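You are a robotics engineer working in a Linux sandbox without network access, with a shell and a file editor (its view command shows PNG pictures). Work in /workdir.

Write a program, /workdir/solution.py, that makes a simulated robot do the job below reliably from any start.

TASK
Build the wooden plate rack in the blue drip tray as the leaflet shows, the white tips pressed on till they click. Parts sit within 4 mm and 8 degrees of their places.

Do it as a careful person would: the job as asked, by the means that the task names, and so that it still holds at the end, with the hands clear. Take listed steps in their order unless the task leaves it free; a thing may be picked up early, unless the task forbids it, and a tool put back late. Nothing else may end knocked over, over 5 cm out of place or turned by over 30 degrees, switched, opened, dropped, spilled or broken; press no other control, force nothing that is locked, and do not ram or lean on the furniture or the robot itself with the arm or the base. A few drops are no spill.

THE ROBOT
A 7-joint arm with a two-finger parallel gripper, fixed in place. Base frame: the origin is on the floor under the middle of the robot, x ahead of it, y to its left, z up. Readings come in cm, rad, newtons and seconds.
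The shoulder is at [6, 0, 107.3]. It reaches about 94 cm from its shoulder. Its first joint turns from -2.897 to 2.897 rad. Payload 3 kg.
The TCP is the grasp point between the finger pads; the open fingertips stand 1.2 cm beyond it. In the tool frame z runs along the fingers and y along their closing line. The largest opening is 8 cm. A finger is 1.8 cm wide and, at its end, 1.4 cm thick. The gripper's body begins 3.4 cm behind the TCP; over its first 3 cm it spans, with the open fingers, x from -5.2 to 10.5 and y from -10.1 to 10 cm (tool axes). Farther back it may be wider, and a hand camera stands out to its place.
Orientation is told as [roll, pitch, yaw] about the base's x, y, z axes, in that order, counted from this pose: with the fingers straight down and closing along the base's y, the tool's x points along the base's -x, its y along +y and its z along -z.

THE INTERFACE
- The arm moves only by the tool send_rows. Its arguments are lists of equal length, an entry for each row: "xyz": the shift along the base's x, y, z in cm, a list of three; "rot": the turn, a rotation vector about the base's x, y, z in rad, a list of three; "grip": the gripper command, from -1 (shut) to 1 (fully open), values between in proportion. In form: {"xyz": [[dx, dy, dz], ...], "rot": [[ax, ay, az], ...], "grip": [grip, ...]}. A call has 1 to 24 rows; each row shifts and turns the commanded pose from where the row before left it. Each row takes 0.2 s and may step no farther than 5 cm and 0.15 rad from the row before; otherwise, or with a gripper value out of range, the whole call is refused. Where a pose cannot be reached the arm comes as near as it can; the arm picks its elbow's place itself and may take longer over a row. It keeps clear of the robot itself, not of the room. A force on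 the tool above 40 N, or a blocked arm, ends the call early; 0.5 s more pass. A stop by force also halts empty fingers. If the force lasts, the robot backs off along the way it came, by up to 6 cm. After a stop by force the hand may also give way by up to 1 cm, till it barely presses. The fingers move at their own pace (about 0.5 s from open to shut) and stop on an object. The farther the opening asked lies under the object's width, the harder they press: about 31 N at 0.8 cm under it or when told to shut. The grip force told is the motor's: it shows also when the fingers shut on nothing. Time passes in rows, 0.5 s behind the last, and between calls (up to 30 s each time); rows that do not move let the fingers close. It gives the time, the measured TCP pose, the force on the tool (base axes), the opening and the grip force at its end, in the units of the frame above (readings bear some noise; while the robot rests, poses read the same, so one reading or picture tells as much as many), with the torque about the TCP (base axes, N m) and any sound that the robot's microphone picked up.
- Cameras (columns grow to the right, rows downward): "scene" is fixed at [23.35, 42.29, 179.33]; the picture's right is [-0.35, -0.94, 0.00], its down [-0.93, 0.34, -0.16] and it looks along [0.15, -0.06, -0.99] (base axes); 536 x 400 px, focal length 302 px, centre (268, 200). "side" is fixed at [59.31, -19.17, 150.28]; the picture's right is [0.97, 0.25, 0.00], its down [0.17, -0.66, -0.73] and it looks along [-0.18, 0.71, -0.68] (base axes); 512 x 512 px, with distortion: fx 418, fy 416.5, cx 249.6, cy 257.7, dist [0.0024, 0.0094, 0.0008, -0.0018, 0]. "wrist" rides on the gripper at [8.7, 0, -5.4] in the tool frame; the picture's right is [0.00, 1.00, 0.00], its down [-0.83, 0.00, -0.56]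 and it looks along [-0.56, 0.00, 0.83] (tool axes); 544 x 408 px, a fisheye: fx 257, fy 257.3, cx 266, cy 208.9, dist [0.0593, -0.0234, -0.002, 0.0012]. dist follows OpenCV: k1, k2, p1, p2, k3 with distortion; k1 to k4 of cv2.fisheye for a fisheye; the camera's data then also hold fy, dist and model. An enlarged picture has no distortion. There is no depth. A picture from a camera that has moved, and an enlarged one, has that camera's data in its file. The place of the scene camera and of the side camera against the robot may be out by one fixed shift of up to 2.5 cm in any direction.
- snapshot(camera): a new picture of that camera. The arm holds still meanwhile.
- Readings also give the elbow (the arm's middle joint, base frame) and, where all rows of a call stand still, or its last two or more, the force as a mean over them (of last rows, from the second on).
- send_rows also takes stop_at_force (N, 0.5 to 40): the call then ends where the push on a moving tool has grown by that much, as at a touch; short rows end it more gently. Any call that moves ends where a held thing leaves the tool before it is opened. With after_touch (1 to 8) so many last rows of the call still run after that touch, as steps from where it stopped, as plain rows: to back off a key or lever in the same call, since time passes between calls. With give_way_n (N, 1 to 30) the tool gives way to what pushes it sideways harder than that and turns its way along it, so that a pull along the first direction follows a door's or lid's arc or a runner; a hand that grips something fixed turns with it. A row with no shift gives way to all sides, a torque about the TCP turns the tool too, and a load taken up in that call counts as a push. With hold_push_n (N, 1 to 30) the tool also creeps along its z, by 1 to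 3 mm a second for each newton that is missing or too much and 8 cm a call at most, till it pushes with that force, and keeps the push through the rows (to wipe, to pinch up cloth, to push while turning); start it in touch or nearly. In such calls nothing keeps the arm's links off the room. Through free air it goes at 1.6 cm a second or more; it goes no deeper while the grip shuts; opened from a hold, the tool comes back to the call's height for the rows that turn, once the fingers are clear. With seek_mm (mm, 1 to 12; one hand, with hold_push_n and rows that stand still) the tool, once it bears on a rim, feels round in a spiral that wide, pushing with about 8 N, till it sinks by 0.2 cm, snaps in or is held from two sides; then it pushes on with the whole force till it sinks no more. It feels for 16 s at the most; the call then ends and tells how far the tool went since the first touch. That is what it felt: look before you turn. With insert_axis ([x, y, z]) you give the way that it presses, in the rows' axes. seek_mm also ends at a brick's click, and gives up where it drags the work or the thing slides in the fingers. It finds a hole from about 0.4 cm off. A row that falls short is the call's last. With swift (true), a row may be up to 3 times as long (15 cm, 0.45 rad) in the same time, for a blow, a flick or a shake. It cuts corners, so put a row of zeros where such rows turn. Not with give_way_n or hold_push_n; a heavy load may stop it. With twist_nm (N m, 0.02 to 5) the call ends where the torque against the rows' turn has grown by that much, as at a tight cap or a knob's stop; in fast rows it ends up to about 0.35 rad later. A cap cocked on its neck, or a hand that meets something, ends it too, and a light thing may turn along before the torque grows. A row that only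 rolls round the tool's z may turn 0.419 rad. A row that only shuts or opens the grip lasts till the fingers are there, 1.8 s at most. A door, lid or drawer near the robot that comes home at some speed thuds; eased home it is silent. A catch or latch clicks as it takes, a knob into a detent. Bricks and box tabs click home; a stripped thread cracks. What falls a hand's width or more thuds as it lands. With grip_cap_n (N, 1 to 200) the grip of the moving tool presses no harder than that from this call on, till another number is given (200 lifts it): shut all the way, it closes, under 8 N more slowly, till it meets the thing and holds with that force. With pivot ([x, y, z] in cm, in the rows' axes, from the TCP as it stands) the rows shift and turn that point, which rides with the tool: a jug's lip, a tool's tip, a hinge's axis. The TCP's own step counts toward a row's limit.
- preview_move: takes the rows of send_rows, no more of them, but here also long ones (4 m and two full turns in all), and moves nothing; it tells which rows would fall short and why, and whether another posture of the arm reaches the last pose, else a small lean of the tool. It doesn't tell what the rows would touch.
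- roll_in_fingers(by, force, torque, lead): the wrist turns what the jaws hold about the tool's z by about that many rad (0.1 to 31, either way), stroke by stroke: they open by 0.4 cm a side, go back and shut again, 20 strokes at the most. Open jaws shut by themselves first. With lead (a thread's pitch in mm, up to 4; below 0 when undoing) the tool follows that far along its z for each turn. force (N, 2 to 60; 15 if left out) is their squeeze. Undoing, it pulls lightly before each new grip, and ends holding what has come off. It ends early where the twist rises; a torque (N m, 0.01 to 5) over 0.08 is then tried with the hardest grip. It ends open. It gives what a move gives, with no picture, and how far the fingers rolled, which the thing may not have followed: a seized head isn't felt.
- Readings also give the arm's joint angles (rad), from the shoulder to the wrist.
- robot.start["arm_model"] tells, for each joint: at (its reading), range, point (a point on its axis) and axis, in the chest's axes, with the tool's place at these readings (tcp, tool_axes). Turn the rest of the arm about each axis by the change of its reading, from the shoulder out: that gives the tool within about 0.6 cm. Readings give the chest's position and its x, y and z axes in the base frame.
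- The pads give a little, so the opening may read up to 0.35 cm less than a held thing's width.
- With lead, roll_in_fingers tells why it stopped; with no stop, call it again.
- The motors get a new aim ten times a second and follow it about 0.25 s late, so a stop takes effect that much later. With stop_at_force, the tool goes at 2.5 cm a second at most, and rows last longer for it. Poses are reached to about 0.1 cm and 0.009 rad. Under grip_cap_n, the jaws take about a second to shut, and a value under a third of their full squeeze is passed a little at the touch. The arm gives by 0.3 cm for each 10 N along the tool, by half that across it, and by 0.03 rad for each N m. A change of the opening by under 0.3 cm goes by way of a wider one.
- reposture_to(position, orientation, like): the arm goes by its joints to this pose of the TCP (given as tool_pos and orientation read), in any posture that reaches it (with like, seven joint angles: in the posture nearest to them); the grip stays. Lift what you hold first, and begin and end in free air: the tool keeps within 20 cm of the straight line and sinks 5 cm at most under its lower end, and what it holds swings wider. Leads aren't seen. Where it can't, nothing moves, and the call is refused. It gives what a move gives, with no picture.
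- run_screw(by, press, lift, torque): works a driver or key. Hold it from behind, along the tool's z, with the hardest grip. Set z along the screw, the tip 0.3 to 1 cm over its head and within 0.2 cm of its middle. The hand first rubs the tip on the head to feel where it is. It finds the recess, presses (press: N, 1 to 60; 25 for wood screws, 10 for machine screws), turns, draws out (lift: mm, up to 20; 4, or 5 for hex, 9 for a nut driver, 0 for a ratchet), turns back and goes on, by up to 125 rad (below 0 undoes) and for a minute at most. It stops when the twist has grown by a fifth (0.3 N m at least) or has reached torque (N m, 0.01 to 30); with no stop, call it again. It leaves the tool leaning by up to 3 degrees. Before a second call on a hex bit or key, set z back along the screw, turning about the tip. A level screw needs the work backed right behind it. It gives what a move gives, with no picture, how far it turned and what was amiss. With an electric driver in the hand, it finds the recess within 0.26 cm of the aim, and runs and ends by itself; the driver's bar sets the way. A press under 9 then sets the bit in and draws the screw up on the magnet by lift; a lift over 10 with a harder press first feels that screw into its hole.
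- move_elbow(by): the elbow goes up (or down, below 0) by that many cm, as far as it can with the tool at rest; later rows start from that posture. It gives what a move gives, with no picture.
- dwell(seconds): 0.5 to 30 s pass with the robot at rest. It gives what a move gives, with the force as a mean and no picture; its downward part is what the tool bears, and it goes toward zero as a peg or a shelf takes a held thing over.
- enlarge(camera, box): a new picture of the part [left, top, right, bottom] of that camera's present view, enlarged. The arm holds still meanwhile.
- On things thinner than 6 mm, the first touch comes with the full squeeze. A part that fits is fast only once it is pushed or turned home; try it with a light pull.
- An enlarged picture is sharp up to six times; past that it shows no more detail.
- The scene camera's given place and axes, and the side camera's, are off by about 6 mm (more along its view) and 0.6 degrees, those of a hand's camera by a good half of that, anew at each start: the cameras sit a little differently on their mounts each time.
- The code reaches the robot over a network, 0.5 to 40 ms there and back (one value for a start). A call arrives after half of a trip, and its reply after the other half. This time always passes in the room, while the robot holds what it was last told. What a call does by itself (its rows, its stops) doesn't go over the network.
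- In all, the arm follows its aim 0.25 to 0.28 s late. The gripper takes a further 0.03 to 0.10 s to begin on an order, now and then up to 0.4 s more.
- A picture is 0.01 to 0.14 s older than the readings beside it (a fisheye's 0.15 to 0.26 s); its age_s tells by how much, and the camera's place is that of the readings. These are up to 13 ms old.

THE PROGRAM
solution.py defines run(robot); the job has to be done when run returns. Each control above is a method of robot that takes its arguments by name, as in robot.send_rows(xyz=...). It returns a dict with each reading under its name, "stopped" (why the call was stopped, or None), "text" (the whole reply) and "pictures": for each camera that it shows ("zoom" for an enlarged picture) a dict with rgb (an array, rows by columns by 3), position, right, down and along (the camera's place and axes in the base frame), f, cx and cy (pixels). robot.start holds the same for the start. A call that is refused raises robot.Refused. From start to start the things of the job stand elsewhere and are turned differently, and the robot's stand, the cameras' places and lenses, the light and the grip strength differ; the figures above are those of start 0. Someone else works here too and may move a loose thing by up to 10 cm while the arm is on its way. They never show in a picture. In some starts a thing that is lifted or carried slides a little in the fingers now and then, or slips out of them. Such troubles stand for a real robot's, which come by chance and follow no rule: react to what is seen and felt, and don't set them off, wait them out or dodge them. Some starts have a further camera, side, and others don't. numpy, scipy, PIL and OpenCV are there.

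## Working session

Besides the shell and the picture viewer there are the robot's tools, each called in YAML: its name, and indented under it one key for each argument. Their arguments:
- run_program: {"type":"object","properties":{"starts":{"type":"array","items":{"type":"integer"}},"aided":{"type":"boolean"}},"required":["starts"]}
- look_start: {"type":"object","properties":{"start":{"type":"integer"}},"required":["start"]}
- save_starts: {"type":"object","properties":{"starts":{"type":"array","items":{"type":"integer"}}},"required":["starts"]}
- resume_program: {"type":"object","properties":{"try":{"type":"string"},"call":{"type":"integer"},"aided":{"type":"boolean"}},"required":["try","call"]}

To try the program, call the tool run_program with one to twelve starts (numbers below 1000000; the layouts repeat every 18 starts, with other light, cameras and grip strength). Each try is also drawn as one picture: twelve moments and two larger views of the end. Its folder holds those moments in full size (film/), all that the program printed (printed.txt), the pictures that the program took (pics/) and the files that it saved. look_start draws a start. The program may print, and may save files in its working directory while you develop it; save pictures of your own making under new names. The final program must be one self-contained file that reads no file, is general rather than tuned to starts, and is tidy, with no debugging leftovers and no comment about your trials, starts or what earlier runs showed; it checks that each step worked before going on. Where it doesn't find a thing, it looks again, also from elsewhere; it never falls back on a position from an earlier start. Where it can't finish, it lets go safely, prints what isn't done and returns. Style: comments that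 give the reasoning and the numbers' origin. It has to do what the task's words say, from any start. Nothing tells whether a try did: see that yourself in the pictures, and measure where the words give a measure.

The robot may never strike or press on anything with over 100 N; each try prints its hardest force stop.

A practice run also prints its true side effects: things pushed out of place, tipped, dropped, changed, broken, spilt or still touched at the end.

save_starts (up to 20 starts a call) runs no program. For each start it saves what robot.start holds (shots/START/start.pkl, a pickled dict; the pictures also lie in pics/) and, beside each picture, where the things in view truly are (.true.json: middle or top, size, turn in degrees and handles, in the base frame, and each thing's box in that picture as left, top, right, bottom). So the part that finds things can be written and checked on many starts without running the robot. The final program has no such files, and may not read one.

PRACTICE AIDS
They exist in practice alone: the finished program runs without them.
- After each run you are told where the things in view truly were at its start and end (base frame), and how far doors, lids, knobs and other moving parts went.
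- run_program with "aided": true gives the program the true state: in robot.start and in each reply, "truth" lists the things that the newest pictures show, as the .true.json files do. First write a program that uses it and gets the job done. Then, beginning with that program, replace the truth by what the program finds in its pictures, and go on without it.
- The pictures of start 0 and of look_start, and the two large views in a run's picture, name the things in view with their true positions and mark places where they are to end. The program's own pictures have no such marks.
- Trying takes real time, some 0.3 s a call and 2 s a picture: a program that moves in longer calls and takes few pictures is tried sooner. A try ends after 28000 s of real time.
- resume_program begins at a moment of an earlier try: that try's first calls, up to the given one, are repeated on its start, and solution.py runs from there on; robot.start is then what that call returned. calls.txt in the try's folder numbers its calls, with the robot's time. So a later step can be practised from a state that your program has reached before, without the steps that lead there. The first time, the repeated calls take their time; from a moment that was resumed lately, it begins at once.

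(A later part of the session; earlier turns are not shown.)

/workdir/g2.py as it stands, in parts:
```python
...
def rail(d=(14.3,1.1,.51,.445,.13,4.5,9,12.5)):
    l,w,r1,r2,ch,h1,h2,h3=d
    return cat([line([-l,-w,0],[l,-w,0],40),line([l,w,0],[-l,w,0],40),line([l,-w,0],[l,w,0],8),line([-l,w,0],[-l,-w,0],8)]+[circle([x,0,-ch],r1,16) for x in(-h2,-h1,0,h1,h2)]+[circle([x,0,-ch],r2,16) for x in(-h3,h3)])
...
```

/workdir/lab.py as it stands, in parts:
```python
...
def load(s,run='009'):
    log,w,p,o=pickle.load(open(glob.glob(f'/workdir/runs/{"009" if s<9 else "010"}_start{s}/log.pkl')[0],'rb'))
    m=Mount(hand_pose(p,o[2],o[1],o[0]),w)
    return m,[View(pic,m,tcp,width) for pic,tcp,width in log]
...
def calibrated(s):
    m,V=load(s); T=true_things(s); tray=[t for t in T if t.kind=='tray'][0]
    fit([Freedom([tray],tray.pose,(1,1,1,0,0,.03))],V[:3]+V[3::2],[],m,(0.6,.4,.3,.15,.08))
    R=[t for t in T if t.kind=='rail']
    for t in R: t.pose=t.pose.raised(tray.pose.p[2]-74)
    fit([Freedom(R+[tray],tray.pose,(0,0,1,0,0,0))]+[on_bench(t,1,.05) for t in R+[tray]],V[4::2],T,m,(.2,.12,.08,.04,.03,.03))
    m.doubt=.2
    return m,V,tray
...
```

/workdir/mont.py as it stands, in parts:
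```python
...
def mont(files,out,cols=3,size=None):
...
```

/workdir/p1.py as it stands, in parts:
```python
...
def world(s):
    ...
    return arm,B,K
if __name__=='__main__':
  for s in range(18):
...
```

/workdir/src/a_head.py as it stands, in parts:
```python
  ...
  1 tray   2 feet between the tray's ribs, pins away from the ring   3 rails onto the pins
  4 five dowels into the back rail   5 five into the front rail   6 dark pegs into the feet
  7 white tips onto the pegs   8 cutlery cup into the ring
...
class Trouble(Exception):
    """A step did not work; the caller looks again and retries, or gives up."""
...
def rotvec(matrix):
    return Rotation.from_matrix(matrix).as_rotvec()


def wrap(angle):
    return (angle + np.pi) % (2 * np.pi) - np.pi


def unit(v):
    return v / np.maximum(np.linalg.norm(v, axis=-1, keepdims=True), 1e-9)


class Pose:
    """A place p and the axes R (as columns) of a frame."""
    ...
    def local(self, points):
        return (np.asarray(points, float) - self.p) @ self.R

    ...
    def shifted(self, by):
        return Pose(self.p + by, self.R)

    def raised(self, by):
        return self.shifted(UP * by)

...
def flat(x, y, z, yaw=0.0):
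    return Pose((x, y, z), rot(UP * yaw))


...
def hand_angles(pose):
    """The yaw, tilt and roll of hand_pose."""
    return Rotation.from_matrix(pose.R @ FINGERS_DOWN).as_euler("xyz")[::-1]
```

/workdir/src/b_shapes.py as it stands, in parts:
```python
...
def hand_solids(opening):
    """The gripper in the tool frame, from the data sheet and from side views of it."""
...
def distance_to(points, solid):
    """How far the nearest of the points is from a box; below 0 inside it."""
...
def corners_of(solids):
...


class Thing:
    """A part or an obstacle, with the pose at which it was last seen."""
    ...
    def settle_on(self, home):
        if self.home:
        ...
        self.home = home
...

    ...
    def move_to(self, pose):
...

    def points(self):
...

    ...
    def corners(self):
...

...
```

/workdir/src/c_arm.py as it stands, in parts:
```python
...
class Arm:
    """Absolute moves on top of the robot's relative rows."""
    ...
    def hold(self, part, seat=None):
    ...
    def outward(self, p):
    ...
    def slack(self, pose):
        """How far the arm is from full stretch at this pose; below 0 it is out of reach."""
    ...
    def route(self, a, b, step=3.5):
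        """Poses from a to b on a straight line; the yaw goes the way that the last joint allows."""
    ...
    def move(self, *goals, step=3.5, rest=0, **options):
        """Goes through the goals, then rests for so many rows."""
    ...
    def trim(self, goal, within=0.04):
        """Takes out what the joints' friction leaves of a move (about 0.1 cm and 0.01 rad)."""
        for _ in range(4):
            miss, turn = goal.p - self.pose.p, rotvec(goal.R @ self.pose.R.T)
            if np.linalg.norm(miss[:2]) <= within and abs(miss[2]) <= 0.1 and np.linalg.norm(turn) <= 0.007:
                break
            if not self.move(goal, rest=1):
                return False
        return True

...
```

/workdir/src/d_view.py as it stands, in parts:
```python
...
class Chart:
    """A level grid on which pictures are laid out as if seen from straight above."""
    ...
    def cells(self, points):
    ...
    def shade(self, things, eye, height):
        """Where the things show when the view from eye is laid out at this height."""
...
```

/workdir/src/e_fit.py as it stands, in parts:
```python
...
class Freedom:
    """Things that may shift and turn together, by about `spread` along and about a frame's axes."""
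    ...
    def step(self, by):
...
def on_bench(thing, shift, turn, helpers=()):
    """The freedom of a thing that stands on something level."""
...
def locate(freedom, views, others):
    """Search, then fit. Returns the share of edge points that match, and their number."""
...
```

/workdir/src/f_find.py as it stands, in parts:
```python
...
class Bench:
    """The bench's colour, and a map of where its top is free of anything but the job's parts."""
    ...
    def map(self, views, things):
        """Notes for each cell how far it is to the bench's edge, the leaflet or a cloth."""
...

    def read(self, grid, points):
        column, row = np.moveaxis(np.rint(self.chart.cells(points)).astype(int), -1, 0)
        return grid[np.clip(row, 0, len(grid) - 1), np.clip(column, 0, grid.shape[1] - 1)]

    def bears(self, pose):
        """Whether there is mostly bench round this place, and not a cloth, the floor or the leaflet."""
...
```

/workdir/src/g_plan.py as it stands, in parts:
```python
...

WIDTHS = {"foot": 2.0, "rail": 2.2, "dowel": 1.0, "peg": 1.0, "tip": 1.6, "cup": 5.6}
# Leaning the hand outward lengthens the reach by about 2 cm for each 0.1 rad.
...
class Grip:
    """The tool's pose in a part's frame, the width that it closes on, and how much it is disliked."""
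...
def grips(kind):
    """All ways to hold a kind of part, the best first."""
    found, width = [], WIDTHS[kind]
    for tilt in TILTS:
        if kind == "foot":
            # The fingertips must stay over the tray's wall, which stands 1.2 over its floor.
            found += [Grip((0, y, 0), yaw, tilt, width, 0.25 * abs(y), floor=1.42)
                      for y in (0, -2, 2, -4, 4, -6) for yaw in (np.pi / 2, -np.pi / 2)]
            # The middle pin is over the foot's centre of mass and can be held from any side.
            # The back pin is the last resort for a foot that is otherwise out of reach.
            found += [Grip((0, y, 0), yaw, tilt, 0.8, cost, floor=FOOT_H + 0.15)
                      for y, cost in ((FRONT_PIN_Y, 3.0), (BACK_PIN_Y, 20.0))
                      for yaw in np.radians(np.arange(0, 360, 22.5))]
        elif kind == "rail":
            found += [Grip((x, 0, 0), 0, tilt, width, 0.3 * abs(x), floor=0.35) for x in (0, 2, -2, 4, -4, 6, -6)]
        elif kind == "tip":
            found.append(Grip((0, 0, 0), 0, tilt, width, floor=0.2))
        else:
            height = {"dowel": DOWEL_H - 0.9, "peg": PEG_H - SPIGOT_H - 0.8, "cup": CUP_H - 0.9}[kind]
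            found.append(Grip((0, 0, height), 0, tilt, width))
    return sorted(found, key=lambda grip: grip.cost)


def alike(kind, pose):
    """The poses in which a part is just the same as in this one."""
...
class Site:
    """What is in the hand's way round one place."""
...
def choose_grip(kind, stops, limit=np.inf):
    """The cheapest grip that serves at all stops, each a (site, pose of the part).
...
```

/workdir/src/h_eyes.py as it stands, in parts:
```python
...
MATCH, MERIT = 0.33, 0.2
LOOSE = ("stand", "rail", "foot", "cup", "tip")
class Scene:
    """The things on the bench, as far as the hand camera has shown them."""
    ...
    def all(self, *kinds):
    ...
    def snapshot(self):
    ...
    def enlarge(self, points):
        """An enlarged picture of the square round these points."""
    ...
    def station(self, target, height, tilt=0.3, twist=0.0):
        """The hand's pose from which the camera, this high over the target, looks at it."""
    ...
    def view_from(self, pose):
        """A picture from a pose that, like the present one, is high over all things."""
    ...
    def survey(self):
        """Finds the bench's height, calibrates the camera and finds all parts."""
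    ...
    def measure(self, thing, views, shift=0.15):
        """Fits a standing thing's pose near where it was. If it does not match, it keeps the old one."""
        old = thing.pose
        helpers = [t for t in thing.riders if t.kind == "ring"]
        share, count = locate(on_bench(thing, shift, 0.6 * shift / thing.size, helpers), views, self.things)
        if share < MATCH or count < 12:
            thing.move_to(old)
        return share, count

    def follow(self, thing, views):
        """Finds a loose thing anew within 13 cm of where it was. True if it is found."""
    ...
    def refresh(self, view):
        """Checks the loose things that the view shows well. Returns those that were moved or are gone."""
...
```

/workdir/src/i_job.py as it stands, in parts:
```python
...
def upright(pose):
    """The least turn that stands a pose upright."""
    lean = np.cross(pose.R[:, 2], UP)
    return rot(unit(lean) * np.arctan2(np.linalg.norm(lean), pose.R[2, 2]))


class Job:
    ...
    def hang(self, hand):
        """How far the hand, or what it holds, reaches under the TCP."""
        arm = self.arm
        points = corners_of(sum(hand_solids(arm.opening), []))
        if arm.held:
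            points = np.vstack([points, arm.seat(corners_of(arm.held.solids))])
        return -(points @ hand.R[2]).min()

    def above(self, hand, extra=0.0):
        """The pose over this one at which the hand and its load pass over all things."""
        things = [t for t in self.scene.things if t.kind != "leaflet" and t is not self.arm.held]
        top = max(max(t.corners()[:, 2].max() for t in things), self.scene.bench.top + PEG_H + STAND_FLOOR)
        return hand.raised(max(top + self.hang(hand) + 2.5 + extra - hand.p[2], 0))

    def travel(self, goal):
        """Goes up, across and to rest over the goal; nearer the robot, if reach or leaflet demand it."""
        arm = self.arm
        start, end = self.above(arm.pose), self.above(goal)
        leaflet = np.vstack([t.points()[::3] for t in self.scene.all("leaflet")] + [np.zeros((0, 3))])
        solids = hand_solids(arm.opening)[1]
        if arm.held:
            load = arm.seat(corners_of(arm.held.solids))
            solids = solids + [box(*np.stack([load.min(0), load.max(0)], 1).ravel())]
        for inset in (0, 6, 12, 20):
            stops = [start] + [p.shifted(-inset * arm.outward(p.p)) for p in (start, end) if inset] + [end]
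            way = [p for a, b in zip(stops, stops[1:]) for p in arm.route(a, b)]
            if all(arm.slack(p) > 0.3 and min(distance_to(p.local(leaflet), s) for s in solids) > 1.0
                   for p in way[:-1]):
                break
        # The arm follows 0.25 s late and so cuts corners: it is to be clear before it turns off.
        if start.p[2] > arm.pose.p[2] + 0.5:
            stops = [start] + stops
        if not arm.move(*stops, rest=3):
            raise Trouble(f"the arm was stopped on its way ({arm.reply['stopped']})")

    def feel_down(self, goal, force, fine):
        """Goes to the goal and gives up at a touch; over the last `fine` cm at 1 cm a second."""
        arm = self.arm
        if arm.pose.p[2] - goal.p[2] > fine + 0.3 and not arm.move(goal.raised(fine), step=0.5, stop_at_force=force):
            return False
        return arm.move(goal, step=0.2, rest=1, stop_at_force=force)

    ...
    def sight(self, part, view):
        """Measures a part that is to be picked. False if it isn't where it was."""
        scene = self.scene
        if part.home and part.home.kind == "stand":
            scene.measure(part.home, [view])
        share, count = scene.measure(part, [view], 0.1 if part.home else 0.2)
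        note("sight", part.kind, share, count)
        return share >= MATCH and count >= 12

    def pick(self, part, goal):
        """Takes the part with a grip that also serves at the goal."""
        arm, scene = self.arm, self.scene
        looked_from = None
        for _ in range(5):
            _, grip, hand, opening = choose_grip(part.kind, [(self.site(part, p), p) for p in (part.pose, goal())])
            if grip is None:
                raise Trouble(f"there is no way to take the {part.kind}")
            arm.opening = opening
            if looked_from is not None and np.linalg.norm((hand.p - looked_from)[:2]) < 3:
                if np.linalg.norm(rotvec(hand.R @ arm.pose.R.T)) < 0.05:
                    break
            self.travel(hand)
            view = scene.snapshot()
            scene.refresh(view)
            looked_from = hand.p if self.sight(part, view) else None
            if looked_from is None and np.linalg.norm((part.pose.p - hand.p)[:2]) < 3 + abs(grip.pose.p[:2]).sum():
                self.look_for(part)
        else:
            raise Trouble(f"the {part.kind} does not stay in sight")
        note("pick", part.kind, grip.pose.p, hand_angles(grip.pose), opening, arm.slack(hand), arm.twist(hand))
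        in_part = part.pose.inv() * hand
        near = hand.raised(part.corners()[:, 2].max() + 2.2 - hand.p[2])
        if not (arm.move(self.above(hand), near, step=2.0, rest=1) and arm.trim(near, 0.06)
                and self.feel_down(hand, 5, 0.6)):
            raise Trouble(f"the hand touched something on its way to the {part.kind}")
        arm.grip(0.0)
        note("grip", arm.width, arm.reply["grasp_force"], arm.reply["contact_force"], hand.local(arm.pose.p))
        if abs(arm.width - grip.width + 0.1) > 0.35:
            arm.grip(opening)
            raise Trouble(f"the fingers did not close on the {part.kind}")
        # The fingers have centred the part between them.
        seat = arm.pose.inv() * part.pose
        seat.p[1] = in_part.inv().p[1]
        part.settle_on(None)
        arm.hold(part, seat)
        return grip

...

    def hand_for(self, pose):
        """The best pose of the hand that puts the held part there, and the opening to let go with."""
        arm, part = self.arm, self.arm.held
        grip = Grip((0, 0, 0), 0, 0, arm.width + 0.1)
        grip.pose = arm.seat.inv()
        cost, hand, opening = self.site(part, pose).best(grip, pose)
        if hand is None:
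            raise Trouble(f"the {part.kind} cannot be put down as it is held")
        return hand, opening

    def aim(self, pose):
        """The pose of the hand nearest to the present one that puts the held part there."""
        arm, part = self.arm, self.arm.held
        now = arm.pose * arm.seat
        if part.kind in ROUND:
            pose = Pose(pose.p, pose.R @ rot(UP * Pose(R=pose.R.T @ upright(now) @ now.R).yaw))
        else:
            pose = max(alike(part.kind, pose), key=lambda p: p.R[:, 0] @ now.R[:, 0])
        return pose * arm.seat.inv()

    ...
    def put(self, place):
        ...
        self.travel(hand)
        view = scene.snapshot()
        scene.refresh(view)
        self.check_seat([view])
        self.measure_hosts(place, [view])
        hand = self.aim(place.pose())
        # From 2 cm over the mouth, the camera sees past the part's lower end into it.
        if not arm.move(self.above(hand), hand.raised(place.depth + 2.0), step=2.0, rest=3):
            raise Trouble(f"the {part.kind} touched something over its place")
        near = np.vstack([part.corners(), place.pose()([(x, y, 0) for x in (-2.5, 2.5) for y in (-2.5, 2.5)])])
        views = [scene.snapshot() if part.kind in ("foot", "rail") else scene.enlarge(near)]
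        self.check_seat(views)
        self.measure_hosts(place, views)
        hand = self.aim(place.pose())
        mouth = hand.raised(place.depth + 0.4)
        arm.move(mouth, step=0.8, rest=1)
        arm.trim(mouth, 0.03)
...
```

View /workdir/pics/a.png

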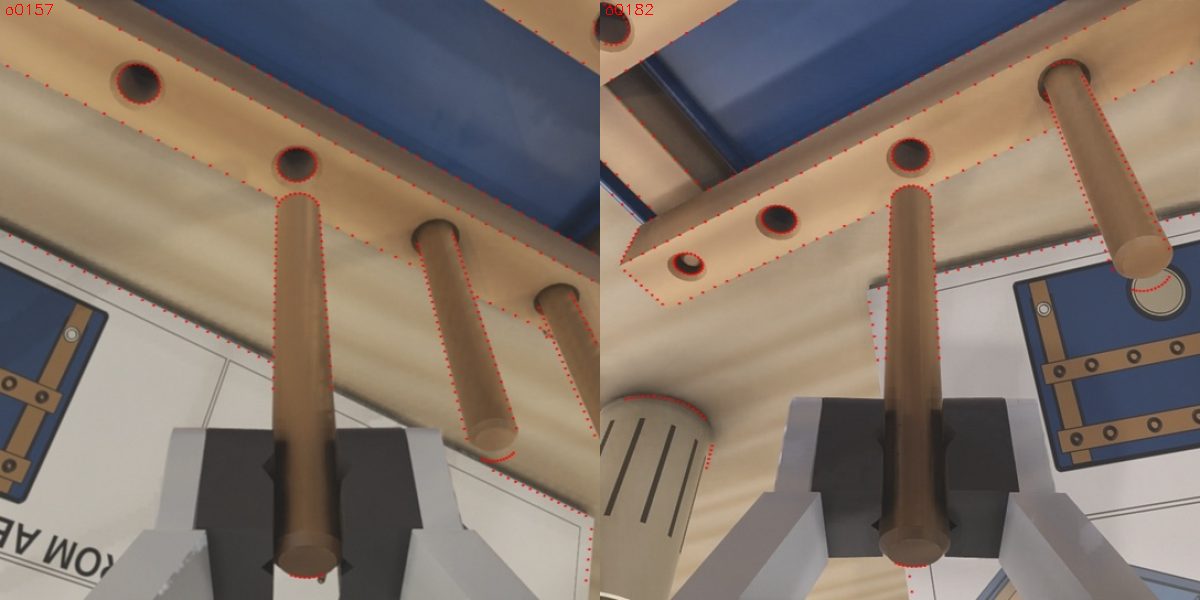

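```bash
cd /workdir; cat > p2.py <<'E'
from p1 import *
def full(s):
    arm,B,K=world(s)
    try: d=pickle.load(open(f'/tmp/B{s}.pkl','rb'))
    except Exception:
        m,V,tray=calibrated(s); W=V[:3]+V[3::2][:1]; b=Bench(tray,W); b.map(W,[t for t in K if t.kind!='ring'])
        d=(b.chart.frame.p,b.chart.frame.R,b.room,b.plain,b.colour,b.chart.lay(W,0)[0]); pickle.dump(d,open(f'/tmp/B{s}.pkl','wb'))
    B=Bench.__new__(Bench); B.top=K[0].pose.p[2]; B.chart=Chart(Pose(d[0],d[1]),58,33,.25); B.room,B.plain,B.colour,B.image=d[2:]
    return arm,B,K
def draw(arm,B,K,extra=()):
    g=np.clip(np.exp(B.image[...,0])*1.2,0,255).astype(np.uint8); im=np.dstack([g,g,np.where(B.room>0,g,255)]).astype(np.uint8)
    P=B.chart.points(0); r=np.hypot(P[...,0]-6,P[...,1]); im[np.abs(r-80)<.15]=(0,255,0); im[np.abs(r-60)<.15]=(0,255,0)
    for col,T in (((255,0,0),K),((0,255,255),extra)):
      for t in T:
        for c in t.corners().reshape(-1,8,3): cv2.polylines(im,[cv2.convexHull(np.rint(B.chart.cells(c)).astype(np.int32))],True,col,1)
    return np.ascontiguousarray(im[::-1])
if __name__=='__main__':
    ims=[]
    for s in (0,4,6,8,10,11,12,16,13):
        im=draw(*full(s)); cv2.putText(im,str(s),(5,20),0,.7,(0,0,0),2); ims.append(im)
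    mont(ims,'pics/a.png',3)
E
ls /tmp/K*.pkl | wc -l; OMP_NUM_THREADS=1 python3 p2.py
```

```text
18
```

View /workdir/pics/a.png

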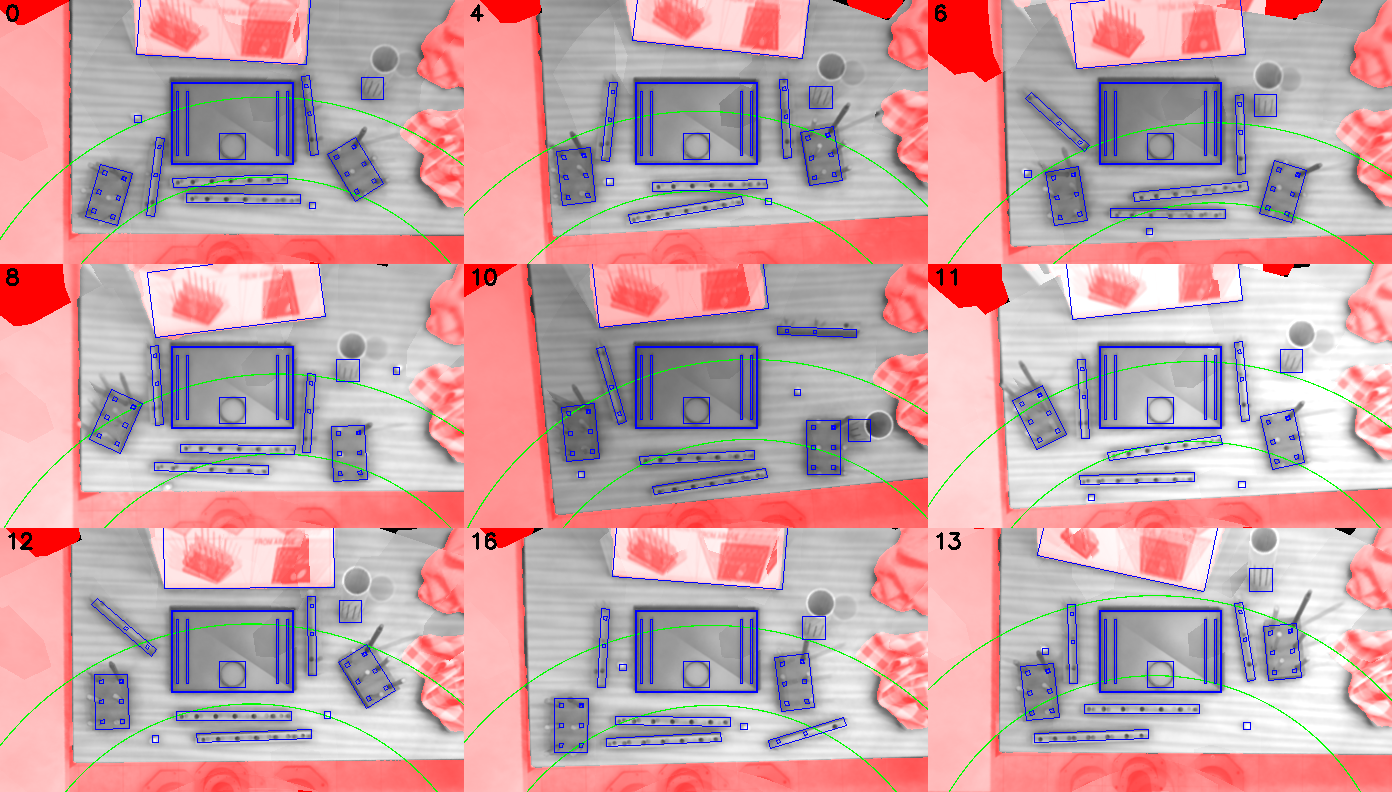

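```bash
cd /workdir; mkdir -p old; cp -r src old/src1; rm src/i_job.py
cat > src/i_hands.py <<'E'
# ---------------------------------------------------------------------------------------------
# Picking and placing

class Place:
    """Where a part is to go. pose() follows its hosts; depth is how far it sinks into them."""

    def __init__(self, name, kind, hosts, pose, depth):
        self.name, self.kind, self.hosts, self.pose, self.depth = name, kind, hosts, pose, depth
        self.part = None


def upright(pose):
    """The least turn that stands a pose upright."""
    lean = np.cross(pose.R[:, 2], UP)
    return rot(unit(lean) * np.arctan2(np.linalg.norm(lean), pose.R[2, 2]))


# The push (N) that seats a part. The arm gives 0.15 cm sideways for 10 N and a countersink turns
# about a third of the push sideways, so 18 N draws a rod in from 0.1 cm off.
PUSH = {"foot": 8, "rail": 14, "dowel": 18, "peg": 18, "tip": 30, "cup": 8}
GIVE = 0.03  # cm along the tool for each N, from the data sheet


class Hands:
    """Takes parts and puts them down, by sight and by touch."""

    def __init__(self, robot):
        self.robot = robot
        self.arm = Arm(robot)
        self.scene = Scene(robot, self.arm)

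    def site(self, part, pose, things=None):
        return Site(self.arm, self.scene.bench, things or self.scene.things, part, pose.p)

    def plan(self, part, *poses, limit=np.inf):
        """choose_grip for a part that is to be held at all these poses."""
        return choose_grip(part.kind, [(self.site(part, pose), pose) for pose in poses], limit)

    # ----- moving

    def hang(self, hand):
        """How far the hand, or what it holds, reaches under the TCP."""
        arm = self.arm
        points = corners_of(sum(hand_solids(arm.opening), []))
        if arm.held:
            points = np.vstack([points, arm.seat(corners_of(arm.held.solids))])
        return -(points @ hand.R[2]).min()

    def above(self, hand):
        """The pose over this one at which the hand and its load pass over all things."""
        tops = [t.corners()[:, 2].max() for t in self.scene.things if t.kind != "leaflet" and t is not self.arm.held]
        top = max(tops + [self.scene.bench.top + STAND_FLOOR + PEG_H])
        return hand.raised(max(top + self.hang(hand) + 2.5 - hand.p[2], 0))

    def travel(self, goal):
        """Goes up, across and to rest over the goal; nearer the robot, if reach or leaflet demand it."""
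        arm = self.arm
        start, end = self.above(arm.pose), self.above(goal)
        leaflet = np.vstack([t.points()[::3] for t in self.scene.all("leaflet")] + [np.zeros((0, 3))])
        solids = hand_solids(arm.opening)[1]
        if arm.held:
            load = arm.seat(corners_of(arm.held.solids))
            solids = solids + [box(*np.stack([load.min(0), load.max(0)], 1).ravel())]
        for inset in (0, 6, 12, 20):
            stops = [start] + [p.shifted(-inset * arm.outward(p.p)) for p in (start, end) if inset] + [end]
            way = [p for a, b in zip(stops, stops[1:]) for p in arm.route(a, b)]
            if all(arm.slack(p) > 0.3 and min(distance_to(p.local(leaflet), s) for s in solids) > 1.0
                   for p in way[:-1]):
                break
        # The arm follows 0.25 s late and so cuts corners: it is to be clear before it turns off.
        if start.p[2] > arm.pose.p[2] + 0.5:
            stops = [start] + stops
        if not arm.move(*stops, rest=3):
            raise Trouble(f"the arm was stopped on its way ({arm.reply['stopped']})")

    def feel_down(self, goal, force, fine):
        """Goes to the goal and gives up at a touch; over the last `fine` cm at 1 cm a second."""
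        arm = self.arm
        if arm.pose.p[2] - goal.p[2] > fine + 0.3 and not arm.move(goal.raised(fine), step=0.5, stop_at_force=force):
            return False
        return arm.move(goal, step=0.2, rest=1, stop_at_force=force)

    # ----- picking

    def sight(self, part, view):
        """Measures a part that is to be picked. False if it isn't where it was."""
        scene = self.scene
        if part.home and part.home.kind in ("stand", "tray"):
            scene.measure(part.home, [view])
        share, count = scene.measure(part, [view], 0.1 if part.home else 0.2)
        note("sight", part.kind, share, count)
        return share >= MATCH and count >= 12

    def reach_for(self, part, goal):
        """Brings the open hand over the part, for a grip that also serves at goal()."""
        arm, scene = self.arm, self.scene
        looked_from = None
        for _ in range(6):
            _, grip, hand, opening = self.plan(part, part.pose, goal())
            if grip is None:
                raise Trouble(f"there is no way to take the {part.kind}")
            arm.opening = opening
            if looked_from and np.linalg.norm((hand.p - looked_from.p)[:2]) < 3:
                if np.linalg.norm(rotvec(hand.R @ looked_from.R.T)) < 0.15:
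                    return grip, hand
            before = part.pose
            self.travel(hand)
            view = scene.snapshot()
            scene.refresh(view)
            looked_from = hand if self.sight(part, view) else None
            if not looked_from and np.linalg.norm(part.pose.p - before.p) < 3:
                self.look_for(part)
        raise Trouble(f"the {part.kind} does not stay in sight")

    def grasp(self, part, goal):
        """Closes the fingers on the part. Returns its seat in them."""
        arm = self.arm
        grip, hand = self.reach_for(part, goal)
        opening = arm.opening
        note("pick", part.kind, grip.pose.p, hand_angles(grip.pose), opening, arm.slack(hand), arm.twist(hand))
        near = hand.raised(part.corners()[:, 2].max() + 2.2 - hand.p[2])
        if not (arm.move(self.above(hand), near, step=2.0, rest=1) and arm.trim(near, 0.08)
                and self.feel_down(hand, 5, 0.6)):
            raise Trouble(f"the hand touched something on its way to the {part.kind}")
        arm.grip(0.0)
        note("grip", arm.width, arm.reply["grasp_force"], arm.reply["contact_force"], hand.local(arm.pose.p))
        if abs(arm.width - grip.width + 0.1) > 0.35:
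            arm.grip(opening)
            raise Trouble(f"the fingers did not close on the {part.kind}")
        # The fingers have centred the part between them.
        seat = arm.pose.inv() * part.pose
        seat.p[1] = hand.local(part.pose.p)[1]
        return seat

    def pick(self, part, goal):
        seat = self.grasp(part, goal)
        part.settle_on(None)
        self.arm.hold(part, seat)

    def look_for(self, part):
        """Looks round for a part, or for what it stands in, that is not where it was."""
        scene, root = self.scene, part
        while root.home:
            root = root.home
        self.travel(self.arm.pose)
        views = []
        for twist in (0.0, 1.2, -1.2):
            views.append(scene.view_from(scene.station(root.pose.p, 34, 0.2, twist)))
            if scene.follow(root, views):
                return note("followed", root.kind, root.pose.p)
        raise Trouble(f"the {root.kind} is not to be seen")

    # ----- placing

    def check_seat(self, views):
        """Measures how the held part sits in the fingers: as gripped, slid down, or also turned."""
        arm, part = self.arm, self.arm.held
        tool, results = views[-1].tool, []
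        level = Pose(tool.p, tool.R @ rot((0, hand_angles(tool)[1], 0)).T)  # its z points down
        # One camera hardly tells depth, so a freer fit has to match clearly better to be believed.
        for spread, penalty in (((0.08, 0.03, 0.08, 0.005, 0.01, 0.01), 0.0),
                                ((0.08, 0.03, 0.6, 0.005, 0.01, 0.01), 0.06),
                                ((0.5, 0.03, 0.7, 0.005, 0.12, 0.01), 0.12)):
            part.pose = tool * arm.seat
            share, count = locate(Freedom([part], level, spread), views, self.scene.things)
            results.append((share - penalty, tool.inv() * part.pose))
        share, seat = max(results, key=lambda result: result[0])
        note("seat", part.kind, [(r[0], r[1].p - arm.seat.p, rotvec(r[1].R @ arm.seat.R.T)[1]) for r in results], count)
        arm.hold(part, seat if share > MATCH else arm.seat)

    def hand_for(self, pose):
        """The best pose of the hand that puts the held part there, and the opening to let go with."""
        arm, part = self.arm, self.arm.held
        grip = Grip((0, 0, 0), 0, 0, arm.width + 0.1)
        grip.pose = arm.seat.inv()
        _, hand, opening = self.site(part, pose).best(grip, pose)
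        if hand is None:
            raise Trouble(f"the {part.kind} cannot be put down as it is held")
        return hand, opening

    def aim(self, pose):
        """The pose of the hand nearest to the present one that puts the held part there."""
        arm, part = self.arm, self.arm.held
        now = arm.pose * arm.seat
        if part.kind in ROUND:
            pose = Pose(pose.p, pose.R @ rot(UP * Pose(R=pose.R.T @ upright(now) @ now.R).yaw))
        else:
            pose = max(alike(part.kind, pose), key=lambda p: p.R[:, 0] @ now.R[:, 0])
        return pose * arm.seat.inv()

    def measure_hosts(self, place, views):
        """True if all that the part is to go into shows where it was."""
        shares = []
        for host in place.hosts:
            old = host.pose
            shares.append(self.scene.measure(host, views, 0.1))
            note("host", host.kind, shares[-1], old.local(host.pose.p), rotvec(old.R.T @ host.pose.R))
        return all(share >= MATCH or count < 12 for share, count in shares)

    def carry_to(self, place):
        """Brings the held part over its place, as that lies now. Returns the opening to let go with."""
        for _ in range(4):
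            before = place.pose()
            hand, opening = self.hand_for(before)
            self.travel(hand)
            view = self.scene.snapshot()
            self.check_seat([view])
            self.scene.refresh(view)
            if np.linalg.norm(place.pose().p - before.p) > 1.0:
                continue
            if self.measure_hosts(place, [view]):
                return opening
            self.look_for(place.hosts[0])
        raise Trouble(f"the place of the {place.name} does not stay in sight")

    def line_up(self, place):
        """Measures part and place close together. Returns the hand's pose with the part seated."""
        arm, scene, part = self.arm, self.scene, self.arm.held
        # From 2 cm over the mouth, the camera sees past the part's lower end into it.
        over = self.aim(place.pose()).raised(place.depth + 2.0)
        if not arm.move(over.raised(max(arm.pose.p[2] - over.p[2], 0)), over, step=2.0, rest=3):
            raise Trouble(f"the {part.kind} touched something over its place")
        near = np.vstack([part.corners(), place.pose()([(x, y, 0) for x in (-2.5, 2.5) for y in (-2.5, 2.5)])])
        views = [scene.snapshot() if part.kind in ("foot", "rail") else scene.enlarge(near)]
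        self.check_seat(views)
        if not self.measure_hosts(place, views):
            raise Trouble(f"the place of the {place.name} is not where it was")
        return self.aim(place.pose())

    def push_home(self, hand, place):
        """Lowers the part till it bears. True if it has sunk all the way."""
        arm = self.arm
        force = PUSH[place.kind] if place.depth else 4
        self.feel_down(hand.raised(-0.45 - GIVE * force), force, 9)
        # After a stop the arm eases off by itself; without one it still presses.
        short = arm.pose.p[2] - hand.p[2]
        note("down", arm.pose.p - hand.p, arm.reply["contact_force"], rotvec(arm.pose.R @ hand.R.T))
        # A foot that misses its channel stands 0.4 high on a rib; the others hang higher still.
        return short < (0.25 if place.kind == "foot" and place.depth else 0.45)

    def feel_round(self, radius):
        """Bears on the rim with some 7 N and goes round a small circle, so that the part drops in."""
        middle = self.arm.pose.raised(-7 * GIVE)
        circle = [middle.shifted(radius * np.array([np.cos(a), np.sin(a), 0])) for a in np.arange(11) * np.pi / 5]
        self.arm.move(*circle, middle, rest=1)

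    def put(self, place):
        """Puts the held part at the place and lets go."""
        arm, part = self.arm, self.arm.held
        opening = self.carry_to(place)
        for radius in (0.12, 0.22, 0.32):
            hand = self.line_up(place)
            mouth = hand.raised(place.depth + 0.4)
            arm.move(mouth, step=0.8, rest=1, stop_at_force=5)
            arm.trim(mouth, 0.06)
            note("mouth", mouth.local(arm.pose.p), rotvec(arm.pose.R @ mouth.R.T), arm.reply["contact_force"])
            if self.push_home(hand, place):
                break
            if place.depth:
                self.feel_round(radius)
                if self.push_home(hand, place):
                    break
        else:
            raise Trouble(f"the {place.name} did not go in")
        pose = self.aim(place.pose()) * arm.seat
        arm.hold(None)
        arm.grip(opening)
        part.pose = pose
        part.settle_on(place.hosts[0] if place.hosts else None)
        self.travel(arm.pose)
E
cat > src/j_job.py <<'E'
# ---------------------------------------------------------------------------------------------
# The job

def on(host, x, y, z):
    """A pose that follows the host."""
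    return lambda: host.pose * flat(x, y, z)


class Job(Hands):
    def __init__(self, robot):
        super().__init__(robot)
        self.places = []
        self.tray_home = None  # where the tray stood before it was drawn nearer

    # ----- making room

    def spots(self, part, taken):
        """Places at which a part can be set aside, the handiest first. Cells in `taken` stay free."""
        scene, bench = self.scene, self.scene.bench
        if part.kind in ("dowel", "peg"):
            for stand, (x, y) in itertools.product(scene.all("stand"), STAND_HOLES):
                pose = on(stand, x, y, STAND_FLOOR)
                if all(np.linalg.norm(rod.pose.p - pose().p) > 1 for rod in stand.riders):
                    yield Place(part.kind, part.kind, [stand], pose, STAND_H - STAND_FLOOR)
            return
        taken = taken | bench.covered([t for t in scene.things if t is not part and t.kind != "leaflet"])
        gaps = cv2.distanceTransform((~taken).astype(np.uint8), cv2.DIST_L2, 3) * bench.chart.cell
        _, half, _ = part.solids[0]
        radius = half[:2].min()
        spine = np.linspace(-1, 1, 13)[:, None] * (*(half[:2] - 0.6 * radius) * (half[:2] > radius), 0)
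        grid = bench.chart.points(0)[::4, ::4].reshape(-1, 3)
        distance = np.linalg.norm(grid - part.pose.p, axis=1)
        stretch = np.maximum(np.linalg.norm((grid - self.arm.shoulder)[:, :2], axis=1) - 72, 0)
        yaws = np.radians([0] if part.kind in ROUND else np.arange(0, 180 if part.kind == "rail" else 360, 7.5))
        yaws, costs = yaws + scene.tray.pose.yaw, []
        for yaw in yaws:
            points = grid[:, None] + spine @ rot(UP * yaw).T
            edge, gap = (bench.read(m, points).min(1) - radius for m in (bench.room, gaps))
            cost = 0.1 * distance + 0.4 * stretch + np.maximum(2.6 - gap, 0) + np.maximum(2.0 - edge, 0)
            costs.append(np.where((edge > 0.8) & (gap > 0.8), cost, np.inf))
        costs = np.array(costs)
        for _ in range(60):
            turn, cell = np.unravel_index(costs.argmin(), costs.shape)
            if not np.isfinite(costs[turn, cell]):
                return
            yield Place(part.kind, part.kind, [], functools.partial(flat, *grid[cell], yaws[turn]), 0.0)
            costs[np.ix_(np.abs(wrap(yaws - yaws[turn])) < 0.35, np.linalg.norm(grid - grid[cell], axis=1) < 5)] = np.inf

    def find_spot(self, part, goal=None, taken=False):
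        """A spot that the part can be brought to, and from there on to the goal."""
        found = []
        for spot in self.spots(part, taken):
            pose = spot.pose()
            if part is self.arm.held:
                cost = self.site(part, pose).best(self.present_grip(), pose)[0]
            else:
                cost = self.plan(part, part.pose, pose)[0]
            if np.isfinite(cost):
                cost += self.plan(part, pose, goal or pose)[0]
            if np.isfinite(cost):
                found.append((cost + 0.5 * len(found), spot))
                if len(found) == 4:
                    break
        if not found:
            raise Trouble(f"there is no room to set the {part.kind} aside")
        note("spot", part.kind, [f[0] for f in found])
        return min(found, key=lambda f: f[0])[1]

    def set_aside(self, part, goal=None, taken=False):
        spot = self.find_spot(part, goal, taken)
        if part is not self.arm.held:
            self.pick(part, spot.pose)
        self.put(spot)

    def sweep(self, shift):
        """The cells that the tray passes over on a shift, and the loose things that are in its way."""
        tray, bench = self.scene.tray, self.scene.bench
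        swept = bench.covered([Thing("tray", tray.pose.shifted(k * shift)) for k in np.linspace(0, 1, 6)])
        gaps = cv2.distanceTransform((~swept).astype(np.uint8), cv2.DIST_L2, 3) * bench.chart.cell
        before = cv2.distanceTransform((~bench.covered([tray])).astype(np.uint8), cv2.DIST_L2, 3) * bench.chart.cell
        # A finger has to fit between the tray and a loose rail. What gets no nearer is not in the way.
        return swept, [t for t in self.scene.all(*LOOSE) if t.home is None and bench.read(gaps, t.points()).min()
                       < min(2.0 if t.kind == "rail" else 0.6, bench.read(before, t.points()).min() - 0.3)]

    def plan_shift(self, needs):
        """The shift of the tray that makes the needs, each (kind, pose), easiest to reach; or None."""
        scene, tray = self.scene, self.scene.tray
        fixed = [t for t in scene.things if t.kind in ("leaflet", "stand") or t.home]
        start, best = tray.pose, (np.inf, None)
        for y, x in itertools.product(-np.arange(12.0), (0, -2, 2, -4, 4)):
            shift = start.R @ (x, y, 0)
            # Sliding is a step that can fail, so it has to save about 0.3 rad of tilt at each need.
            cost = (3 + 0.3 * np.hypot(x, y)) * bool(x or y)
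            if cost >= best[0]:
                continue
            swept, in_way = self.sweep(shift)
            cost += sum(np.inf if t.kind == "stand" else 4 for t in in_way)
            if (x or y) and (scene.bench.room[swept] == 0).mean() > 0.01:
                continue
            tray.move_to(start.shifted(shift))
            for kind, pose in needs:
                pose = pose.shifted(shift)
                cost += choose_grip(kind, [(self.site(Thing(kind, pose), pose, fixed), pose)], best[0] - cost)[0]
            tray.move_to(start)
            if cost < best[0] - 1e-6:
                best = cost, shift
        note("shift", best)
        return best[1]

    def slide_tray(self, shift):
        """Clears the way and slides the tray over the bench, holding it by its ring."""
        arm, scene, tray = self.arm, self.scene, self.scene.tray
        swept, in_way = self.sweep(shift)
        for thing in in_way:
            self.set_aside(thing, taken=cv2.dilate(swept.astype(np.uint8), np.ones((11, 11), np.uint8)) > 0)
        before = tray.pose
        self.grasp(scene.ring, lambda: scene.ring.pose.shifted(shift))
        start = arm.pose
        if np.linalg.norm(tray.pose.p - before.p) < 1.0:
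            # The laden tray slides with about 5 N, so 15 N means that it has met something.
            arm.move(start.shifted(shift), step=0.5, rest=1, stop_at_force=15)
        note("slid", arm.pose.p - start.p, shift, arm.reply["contact_force"])
        tray.move_to(tray.pose.shifted((arm.pose.p - start.p) * (1, 1, 0)))
        arm.grip(8.0)
        self.travel(arm.pose)
        if not self.sight(scene.ring, scene.snapshot()):
            self.look_for(tray)

    def make_room(self, place):
        """Draws the tray nearer if the place, or a dowel's in a rail, is hard to reach."""
        pose = place.pose()
        needs = [(place.kind, pose)]
        if place.kind == "rail":
            needs += [("dowel", pose * flat(x, 0, RAIL_H - RAIL_HOLE)) for x in (DOWEL_XS[0], DOWEL_XS[-1])]
        shift = self.plan_shift(needs)
        if shift is not None and shift.any():
            self.tray_home = self.scene.tray.pose.p if self.tray_home is None else self.tray_home
            self.slide_tray(shift)

    def return_tray(self):
        """Pushes the tray back to 3 cm from where it stood; the front holes stay in easy reach there."""
        if self.tray_home is not None:
            way = self.tray_home - self.scene.tray.pose.p
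            if np.linalg.norm(way) > 4:
                self.slide_tray(way - 3 * unit(way))
            self.tray_home = None

    # ----- one part

    def choose(self, place):
        """The free part that is easiest to bring to the place, and whether one grip will do."""
        free = [t for t in self.scene.all(place.kind) if all(t is not p.part for p in self.places)]
        goal, tray = place.pose(), self.scene.tray.pose.p
        # Of two rails, the one next to the tray goes first: that frees the way for the tray.
        costs = [self.plan(t, t.pose, goal)[0] + (1.0 if t.kind == "rail" else 0.05) * np.linalg.norm(
            np.cross(t.pose.p - tray, t.pose.R[:, 0]) if t.kind == "rail" else t.pose.p - goal.p) for t in free]
        if np.isfinite(min(costs)):
            return free[np.argmin(costs)], True
        return min(free, key=lambda t: self.plan(t, t.pose)[0]), False

    def bring(self, place):
        arm = self.arm
        if arm.held:  # after a failed try, a fresh grip gives a known seat
            self.set_aside(arm.held, place.pose())
        goal = place.pose()
        if place.name == "back rail" or not np.isfinite(self.plan(Thing(place.kind, goal), goal)[0]):
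            self.make_room(place)
        part, at_once = self.choose(place)
        if not at_once:
            self.set_aside(part, place.pose())
        self.pick(part, place.pose)
        self.put(place)
        self.check(part, place)
        place.part = part

    def check(self, part, place):
        view = self.scene.snapshot()
        old = part.pose
        r = locate(Freedom([part], part.pose, (0.1, 0.1, 0.3, 0.01, 0.01, 0.005)), [view], self.scene.things)
        note("after", r, old.local(part.pose.p), rotvec(old.R.T @ part.pose.R))
        part.pose = old
        self.scene.measure(part, [view], 0.08)

    def attempt(self, step, *arguments):
        """Does a step; after trouble it goes clear and tries again."""
        for tries_left in (3, 2, 1, 0):
            try:
                return step(*arguments)
            except Trouble as trouble:
                print(f"Trouble: {trouble}.")
                note("TROUBLE", trouble)
                if not tries_left:
                    raise
                self.travel(self.arm.pose)

    # ----- the leaflet's steps

    def install(self, name, kind, hosts, pose, depth):
        place = Place(name, kind, hosts, pose, depth)
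        note("=====", place.name, self.arm.reply["clock"])
        self.places.append(place)
        self.attempt(self.bring, place)
        return place.part

    def build(self):
        self.scene.survey()
        tray, ring = self.scene.tray, self.scene.ring
        feet = {side: self.install(f"{side} foot", "foot", [tray], on(tray, x, 0, TRAY_FLOOR), 1.2)
                for side, x in (("left", -FOOT_X), ("right", FOOT_X))}

        def across(y):
            left, right = (foot.pose((0, y, FOOT_H)) for foot in feet.values())
            return flat(*(left + right) / 2, np.arctan2(*(right - left)[1::-1]))

        rails = {row: self.install(f"{row} rail", "rail", list(feet.values()), functools.partial(across, y), PIN_H)
                 for row, y in (("front", FRONT_PIN_Y), ("back", BACK_PIN_Y))}
        for row in ("back", "front"):
            for k, x in enumerate(DOWEL_XS):
                self.install(f"dowel {k + 1} of the {row} rail", "dowel", [rails[row]],
                             on(rails[row], x, 0, RAIL_H - RAIL_HOLE), RAIL_HOLE)
            self.attempt(self.return_tray)
        pegs = {side: self.install(f"{side} peg", "peg", [foot], on(foot, 0, FOOT_HOLE_Y, FOOT_H - FOOT_HOLE), FOOT_HOLE)
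                for side, foot in feet.items()}
        for side, peg in pegs.items():
            self.install(f"{side} tip", "tip", [peg], on(peg, 0, 0, PEG_H - SPIGOT_H), SPIGOT_H)
        self.install("cup", "cup", [tray], on(ring, 0, 0, TRAY_FLOOR), RING_TOP - TRAY_FLOOR)
E
python3 - <<'E'
def sub(p,a,b):
    s=open(p).read(); assert a in s,(p,a); open(p,'w').write(s.replace(a,b))
sub('src/i_hands.py','''    def hand_for(self, pose):
        """The best pose of the hand that puts the held part there, and the opening to let go with."""
        arm, part = self.arm, self.arm.held
        grip = Grip((0, 0, 0), 0, 0, arm.width + 0.1)
        grip.pose = arm.seat.inv()
        _, hand, opening = self.site(part, pose).best(grip, pose)
''','''    def present_grip(self):
        grip = Grip((0, 0, 0), 0, 0, self.arm.width + 0.1)
        grip.pose = self.arm.seat.inv()
        return grip

    def hand_for(self, pose):
        """The best pose of the hand that puts the held part there, and the opening to let go with."""
        part = self.arm.held
        _, hand, opening = self.site(part, pose).best(self.present_grip(), pose)
''')
sub('src/g_plan.py','"tip": 1.6, "cup": 5.6}','"tip": 1.6, "cup": 5.6, "ring": 2 * RING_R}')
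sub('src/g_plan.py','''        else:
            height = {"dowel": DOWEL_H - 0.9, "peg": PEG_H - SPIGOT_H - 0.8, "cup": CUP_H - 0.9}[kind]''','''        elif kind == "ring":
            found.append(Grip((0, 0, 0), 0, tilt, width, floor=TRAY_FLOOR + 0.18))
        else:
            height = {"dowel": DOWEL_H - 1.4, "peg": PEG_H - SPIGOT_H - 1.0, "cup": CUP_H - 1.1}[kind]''')
sub('src/c_arm.py','''        for _ in range(4):
            miss''','''        for _ in range(2):
            miss''')
sub('src/c_arm.py','abs(miss[2]) <= 0.1 and np.linalg.norm(turn) <= 0.007','abs(miss[2]) <= 0.15 and np.linalg.norm(turn) <= 0.008')
sub('src/f_find.py','''    def read(self, grid, points):''','''    def covered(self, things):
        """The cells under these things."""
        return self.chart.shade(things, self.chart.frame.p + 1e4 * UP, 0.0)

    def read(self, grid, points):''')
sub('src/h_eyes.py','''        share, count = locate(on_bench(thing, shift, 0.6 * shift / thing.size, helpers), views, self.things)
''','''        freedom = on_bench(thing, shift, 0.6 * shift / thing.size, helpers)
        if thing.kind == "peg" and thing.home:  # the hole's play lets its top lean by 0.2 cm
            freedom = Freedom([thing], thing.pose, (shift, shift, 0, 0.015, 0.015, 0))
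        share, count = locate(freedom, views, self.things)
''')
E
cat > p3.py <<'E'
from p2 import *
def note(*a): pass
import lab; lab.note=note
class Sim(Job):
    def __init__(s,arm,B,K):
        s.arm=arm; s.places=[]; s.tray_home=None; sc=s.scene=Scene.__new__(Scene); sc.things=K; sc.bench=B; sc.tray=K[0]; sc.ring=[t for t in K if t.kind=='ring'][0]; s.log=[]; s.spotsused=[]
        sc.survey=lambda:None; sc.snapshot=lambda:None
    def grasp(s,part,goal):
        c,g,h,o=s.plan(part,part.pose,goal())
        if g is None: raise Trouble('no way '+part.kind)
        s.log.append(f'{part.kind[0]}{c:.0f}'+(f'/{hand_angles(g.pose)[1]:.2f}' if abs(hand_angles(g.pose)[1])>.01 else '')); s.arm.pose=h; s.arm.width=g.width-.1
        return h.inv()*part.pose
    def put(s,place):
        part=s.arm.held; s.hand_for(place.pose()); s.arm.hold(None); part.pose=place.pose(); part.settle_on(place.hosts[0] if place.hosts else None)
        if place not in s.places: s.log.append('ASIDE'); s.spotsused.append(Thing(part.kind,part.pose))
    def check(s,*a): pass
    def sight(s,*a): return True
    def travel(s,*a): pass
    def slide_tray(s,shift):
        def mv(p,**k): s.arm.pose=p
        s.arm.move=mv; s.arm.grip=lambda o:None; s.arm.reply={'contact_force':0,'clock':0}
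        s.log.append(f'SLIDE{(s.scene.tray.pose.R.T@shift)[:2].round(0)}'); super().slide_tray(shift); s.spotsused.append(Thing('tray',s.scene.tray.pose))
    def attempt(s,step,*a): return step(*a)
if __name__=='__main__':
    ims=[]
    for k in map(int,sys.argv[1:]):
        t0=time.time(); arm,B,K=full(k); K0=[Thing(t.kind,t.pose) for t in K]; J=Sim(arm,B,K)
        try: J.build()
        except Trouble as e: J.log.append(f'FAIL {e}')
        print(k,round(time.time()-t0),' '.join(J.log),flush=True)
        im=draw(arm,B,K0,J.spotsused); cv2.putText(im,str(k),(5,20),0,.7,(0,0,0),2); cv2.imwrite(f'/tmp/pl{k}.png',im)
E
export OMP_NUM_THREADS=1; python3 p3.py 0 4 6 8 10 11 12 16 13 > /tmp/a.txt 2>&1 & python3 p3.py 1 2 3 5 7 9 14 15 17; wait; cat /tmp/a.txt
```

```text
1 23 f2 f1 r0 r0 d1 d0 d0 d0 d0 d0 d0 d1 d1 d3/-0.12 p1 p0 t1 t1 c1
2 26 f2 f2 r0 r0 d0 d0 d0 d0 d1 d0 d0 d0 d1 d3/0.50 p0 p2/-0.25 t1 t1 c3/-0.38
3 23 f4 f3 r0 r0 d0 d0 d0 d0 d0 d0 d0 d0 d0 d1 p0 p0 t1 t1 c2/-0.12
5 29 f3 f5/0.25 r1 r0 d0 d0 d0 d0 d0 d0 d0 d0 d0 d1 p0 p0 t1 t1 c6/-0.62
7 35 f1 f5/0.25 r1 r0 d0 d0 d0 d0 d0 d0 d0 d0 d1 d0 p0 p0 t2/0.25 t4/0.38 c1
9 31 f1 f3 r0 r1 d0 d0 d0 d0 d0 d0 d0 d0 d1 d0 p0 p0 t1 t1 c3/-0.38
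14 25 f2 f2 r1 r0 d0 d0 d0 d0 d0 d0 d0 d0 d0 d1 p0 p0 t1 t1 c1
15 27 f4 f3/0.12 r1 r0 d0 d0 d0 d0 d0 d0 d0 d0 d1 d0 p0 p0 t1 t1 c2/-0.25
17 26 f2 f5/0.25 r1 r1 d1 d0 d0 d0 d1 d0 d0 d0 d1 d0 p0 p0 t1 t1 c1/-0.12
<string>:1568: RuntimeWarning: invalid value encountered in scalar subtract
0 29 f1 f3 r2 SLIDE[ 2. -4.] r3 r1 d1 d1 d0 d0 d0 SLIDE[-1.  1.] r3/-0.12 d0 d0 d0 d0 d0 p0 p0 t1 t3/-0.25 c4/-0.50
4 17 f3 f6/-0.38 r2 SLIDE[ 0. -8.] r0 ASIDE r2 r0 d0 d0 d0 d0 d0 SLIDE[-0.  5.] FAIL no way ring
<string>:1568: RuntimeWarning: invalid value encountered in scalar add
6 31 f4/-0.25 f25/0.25 ASIDE f5/0.25 SLIDE[ 4. -2.] r3 r2 SLIDE[  2. -10.] r0 ASIDE r2 r1 d0 d0 d0 d0 d0 SLIDE[-5.  9.] FAIL no way ring
8 40 f4/-0.25 f7/-0.38 r2 SLIDE[ 4. -6.] r2 r1 d1/-0.12 d1/-0.12 d1 d1 d1 SLIDE[-2.  4.] r5/-0.12 d0 d1 d1 d2/-0.25 FAIL there is no room to set the dowel aside
10 48 f6/-0.38 ASIDE f5 f8/0.75 r0 SLIDE[ 2. -6.] r2 r0 d0 d0 d0 d0 d0 SLIDE[-1.  3.] r5/-0.25 d0 d0 d0 d1 d3/-0.12 p1 p0 t1 t1 c1
11 37 f3 f2 r0 SLIDE[-0. -6.] r2 r0 d0 d0 d0 d0 d0 SLIDE[0. 3.] r4/-0.25 d0 d0 d0 d1 d3/0.38 p0 p2/-0.25 t1 t1 c2/-0.38
12 30 f2 f26/-0.38 r1 SLIDE[-0. -5.] r3 r0 d0 d0 d0 d0 d0 SLIDE[0. 2.] r3/-0.12 d0 d0 d0 d0 d0 p0 p1 t1 t1 c4/-0.50
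16 29 f2 f3 r2 SLIDE[ 0. -5.] r3 r0 d0 d0 d0 d0 d0 SLIDE[-0.  2.] r3/-0.12 d0 d0 d1 d0 d0 p0 p0 t1 t2/-0.25 c2/-0.38
13 24 f1 f5/-0.25 r0 r0 d0 d0 d0 d0 d0 d0 d0 d0 d1 d0 p0 p1/-0.12 t1 t1 c5/-0.62
```

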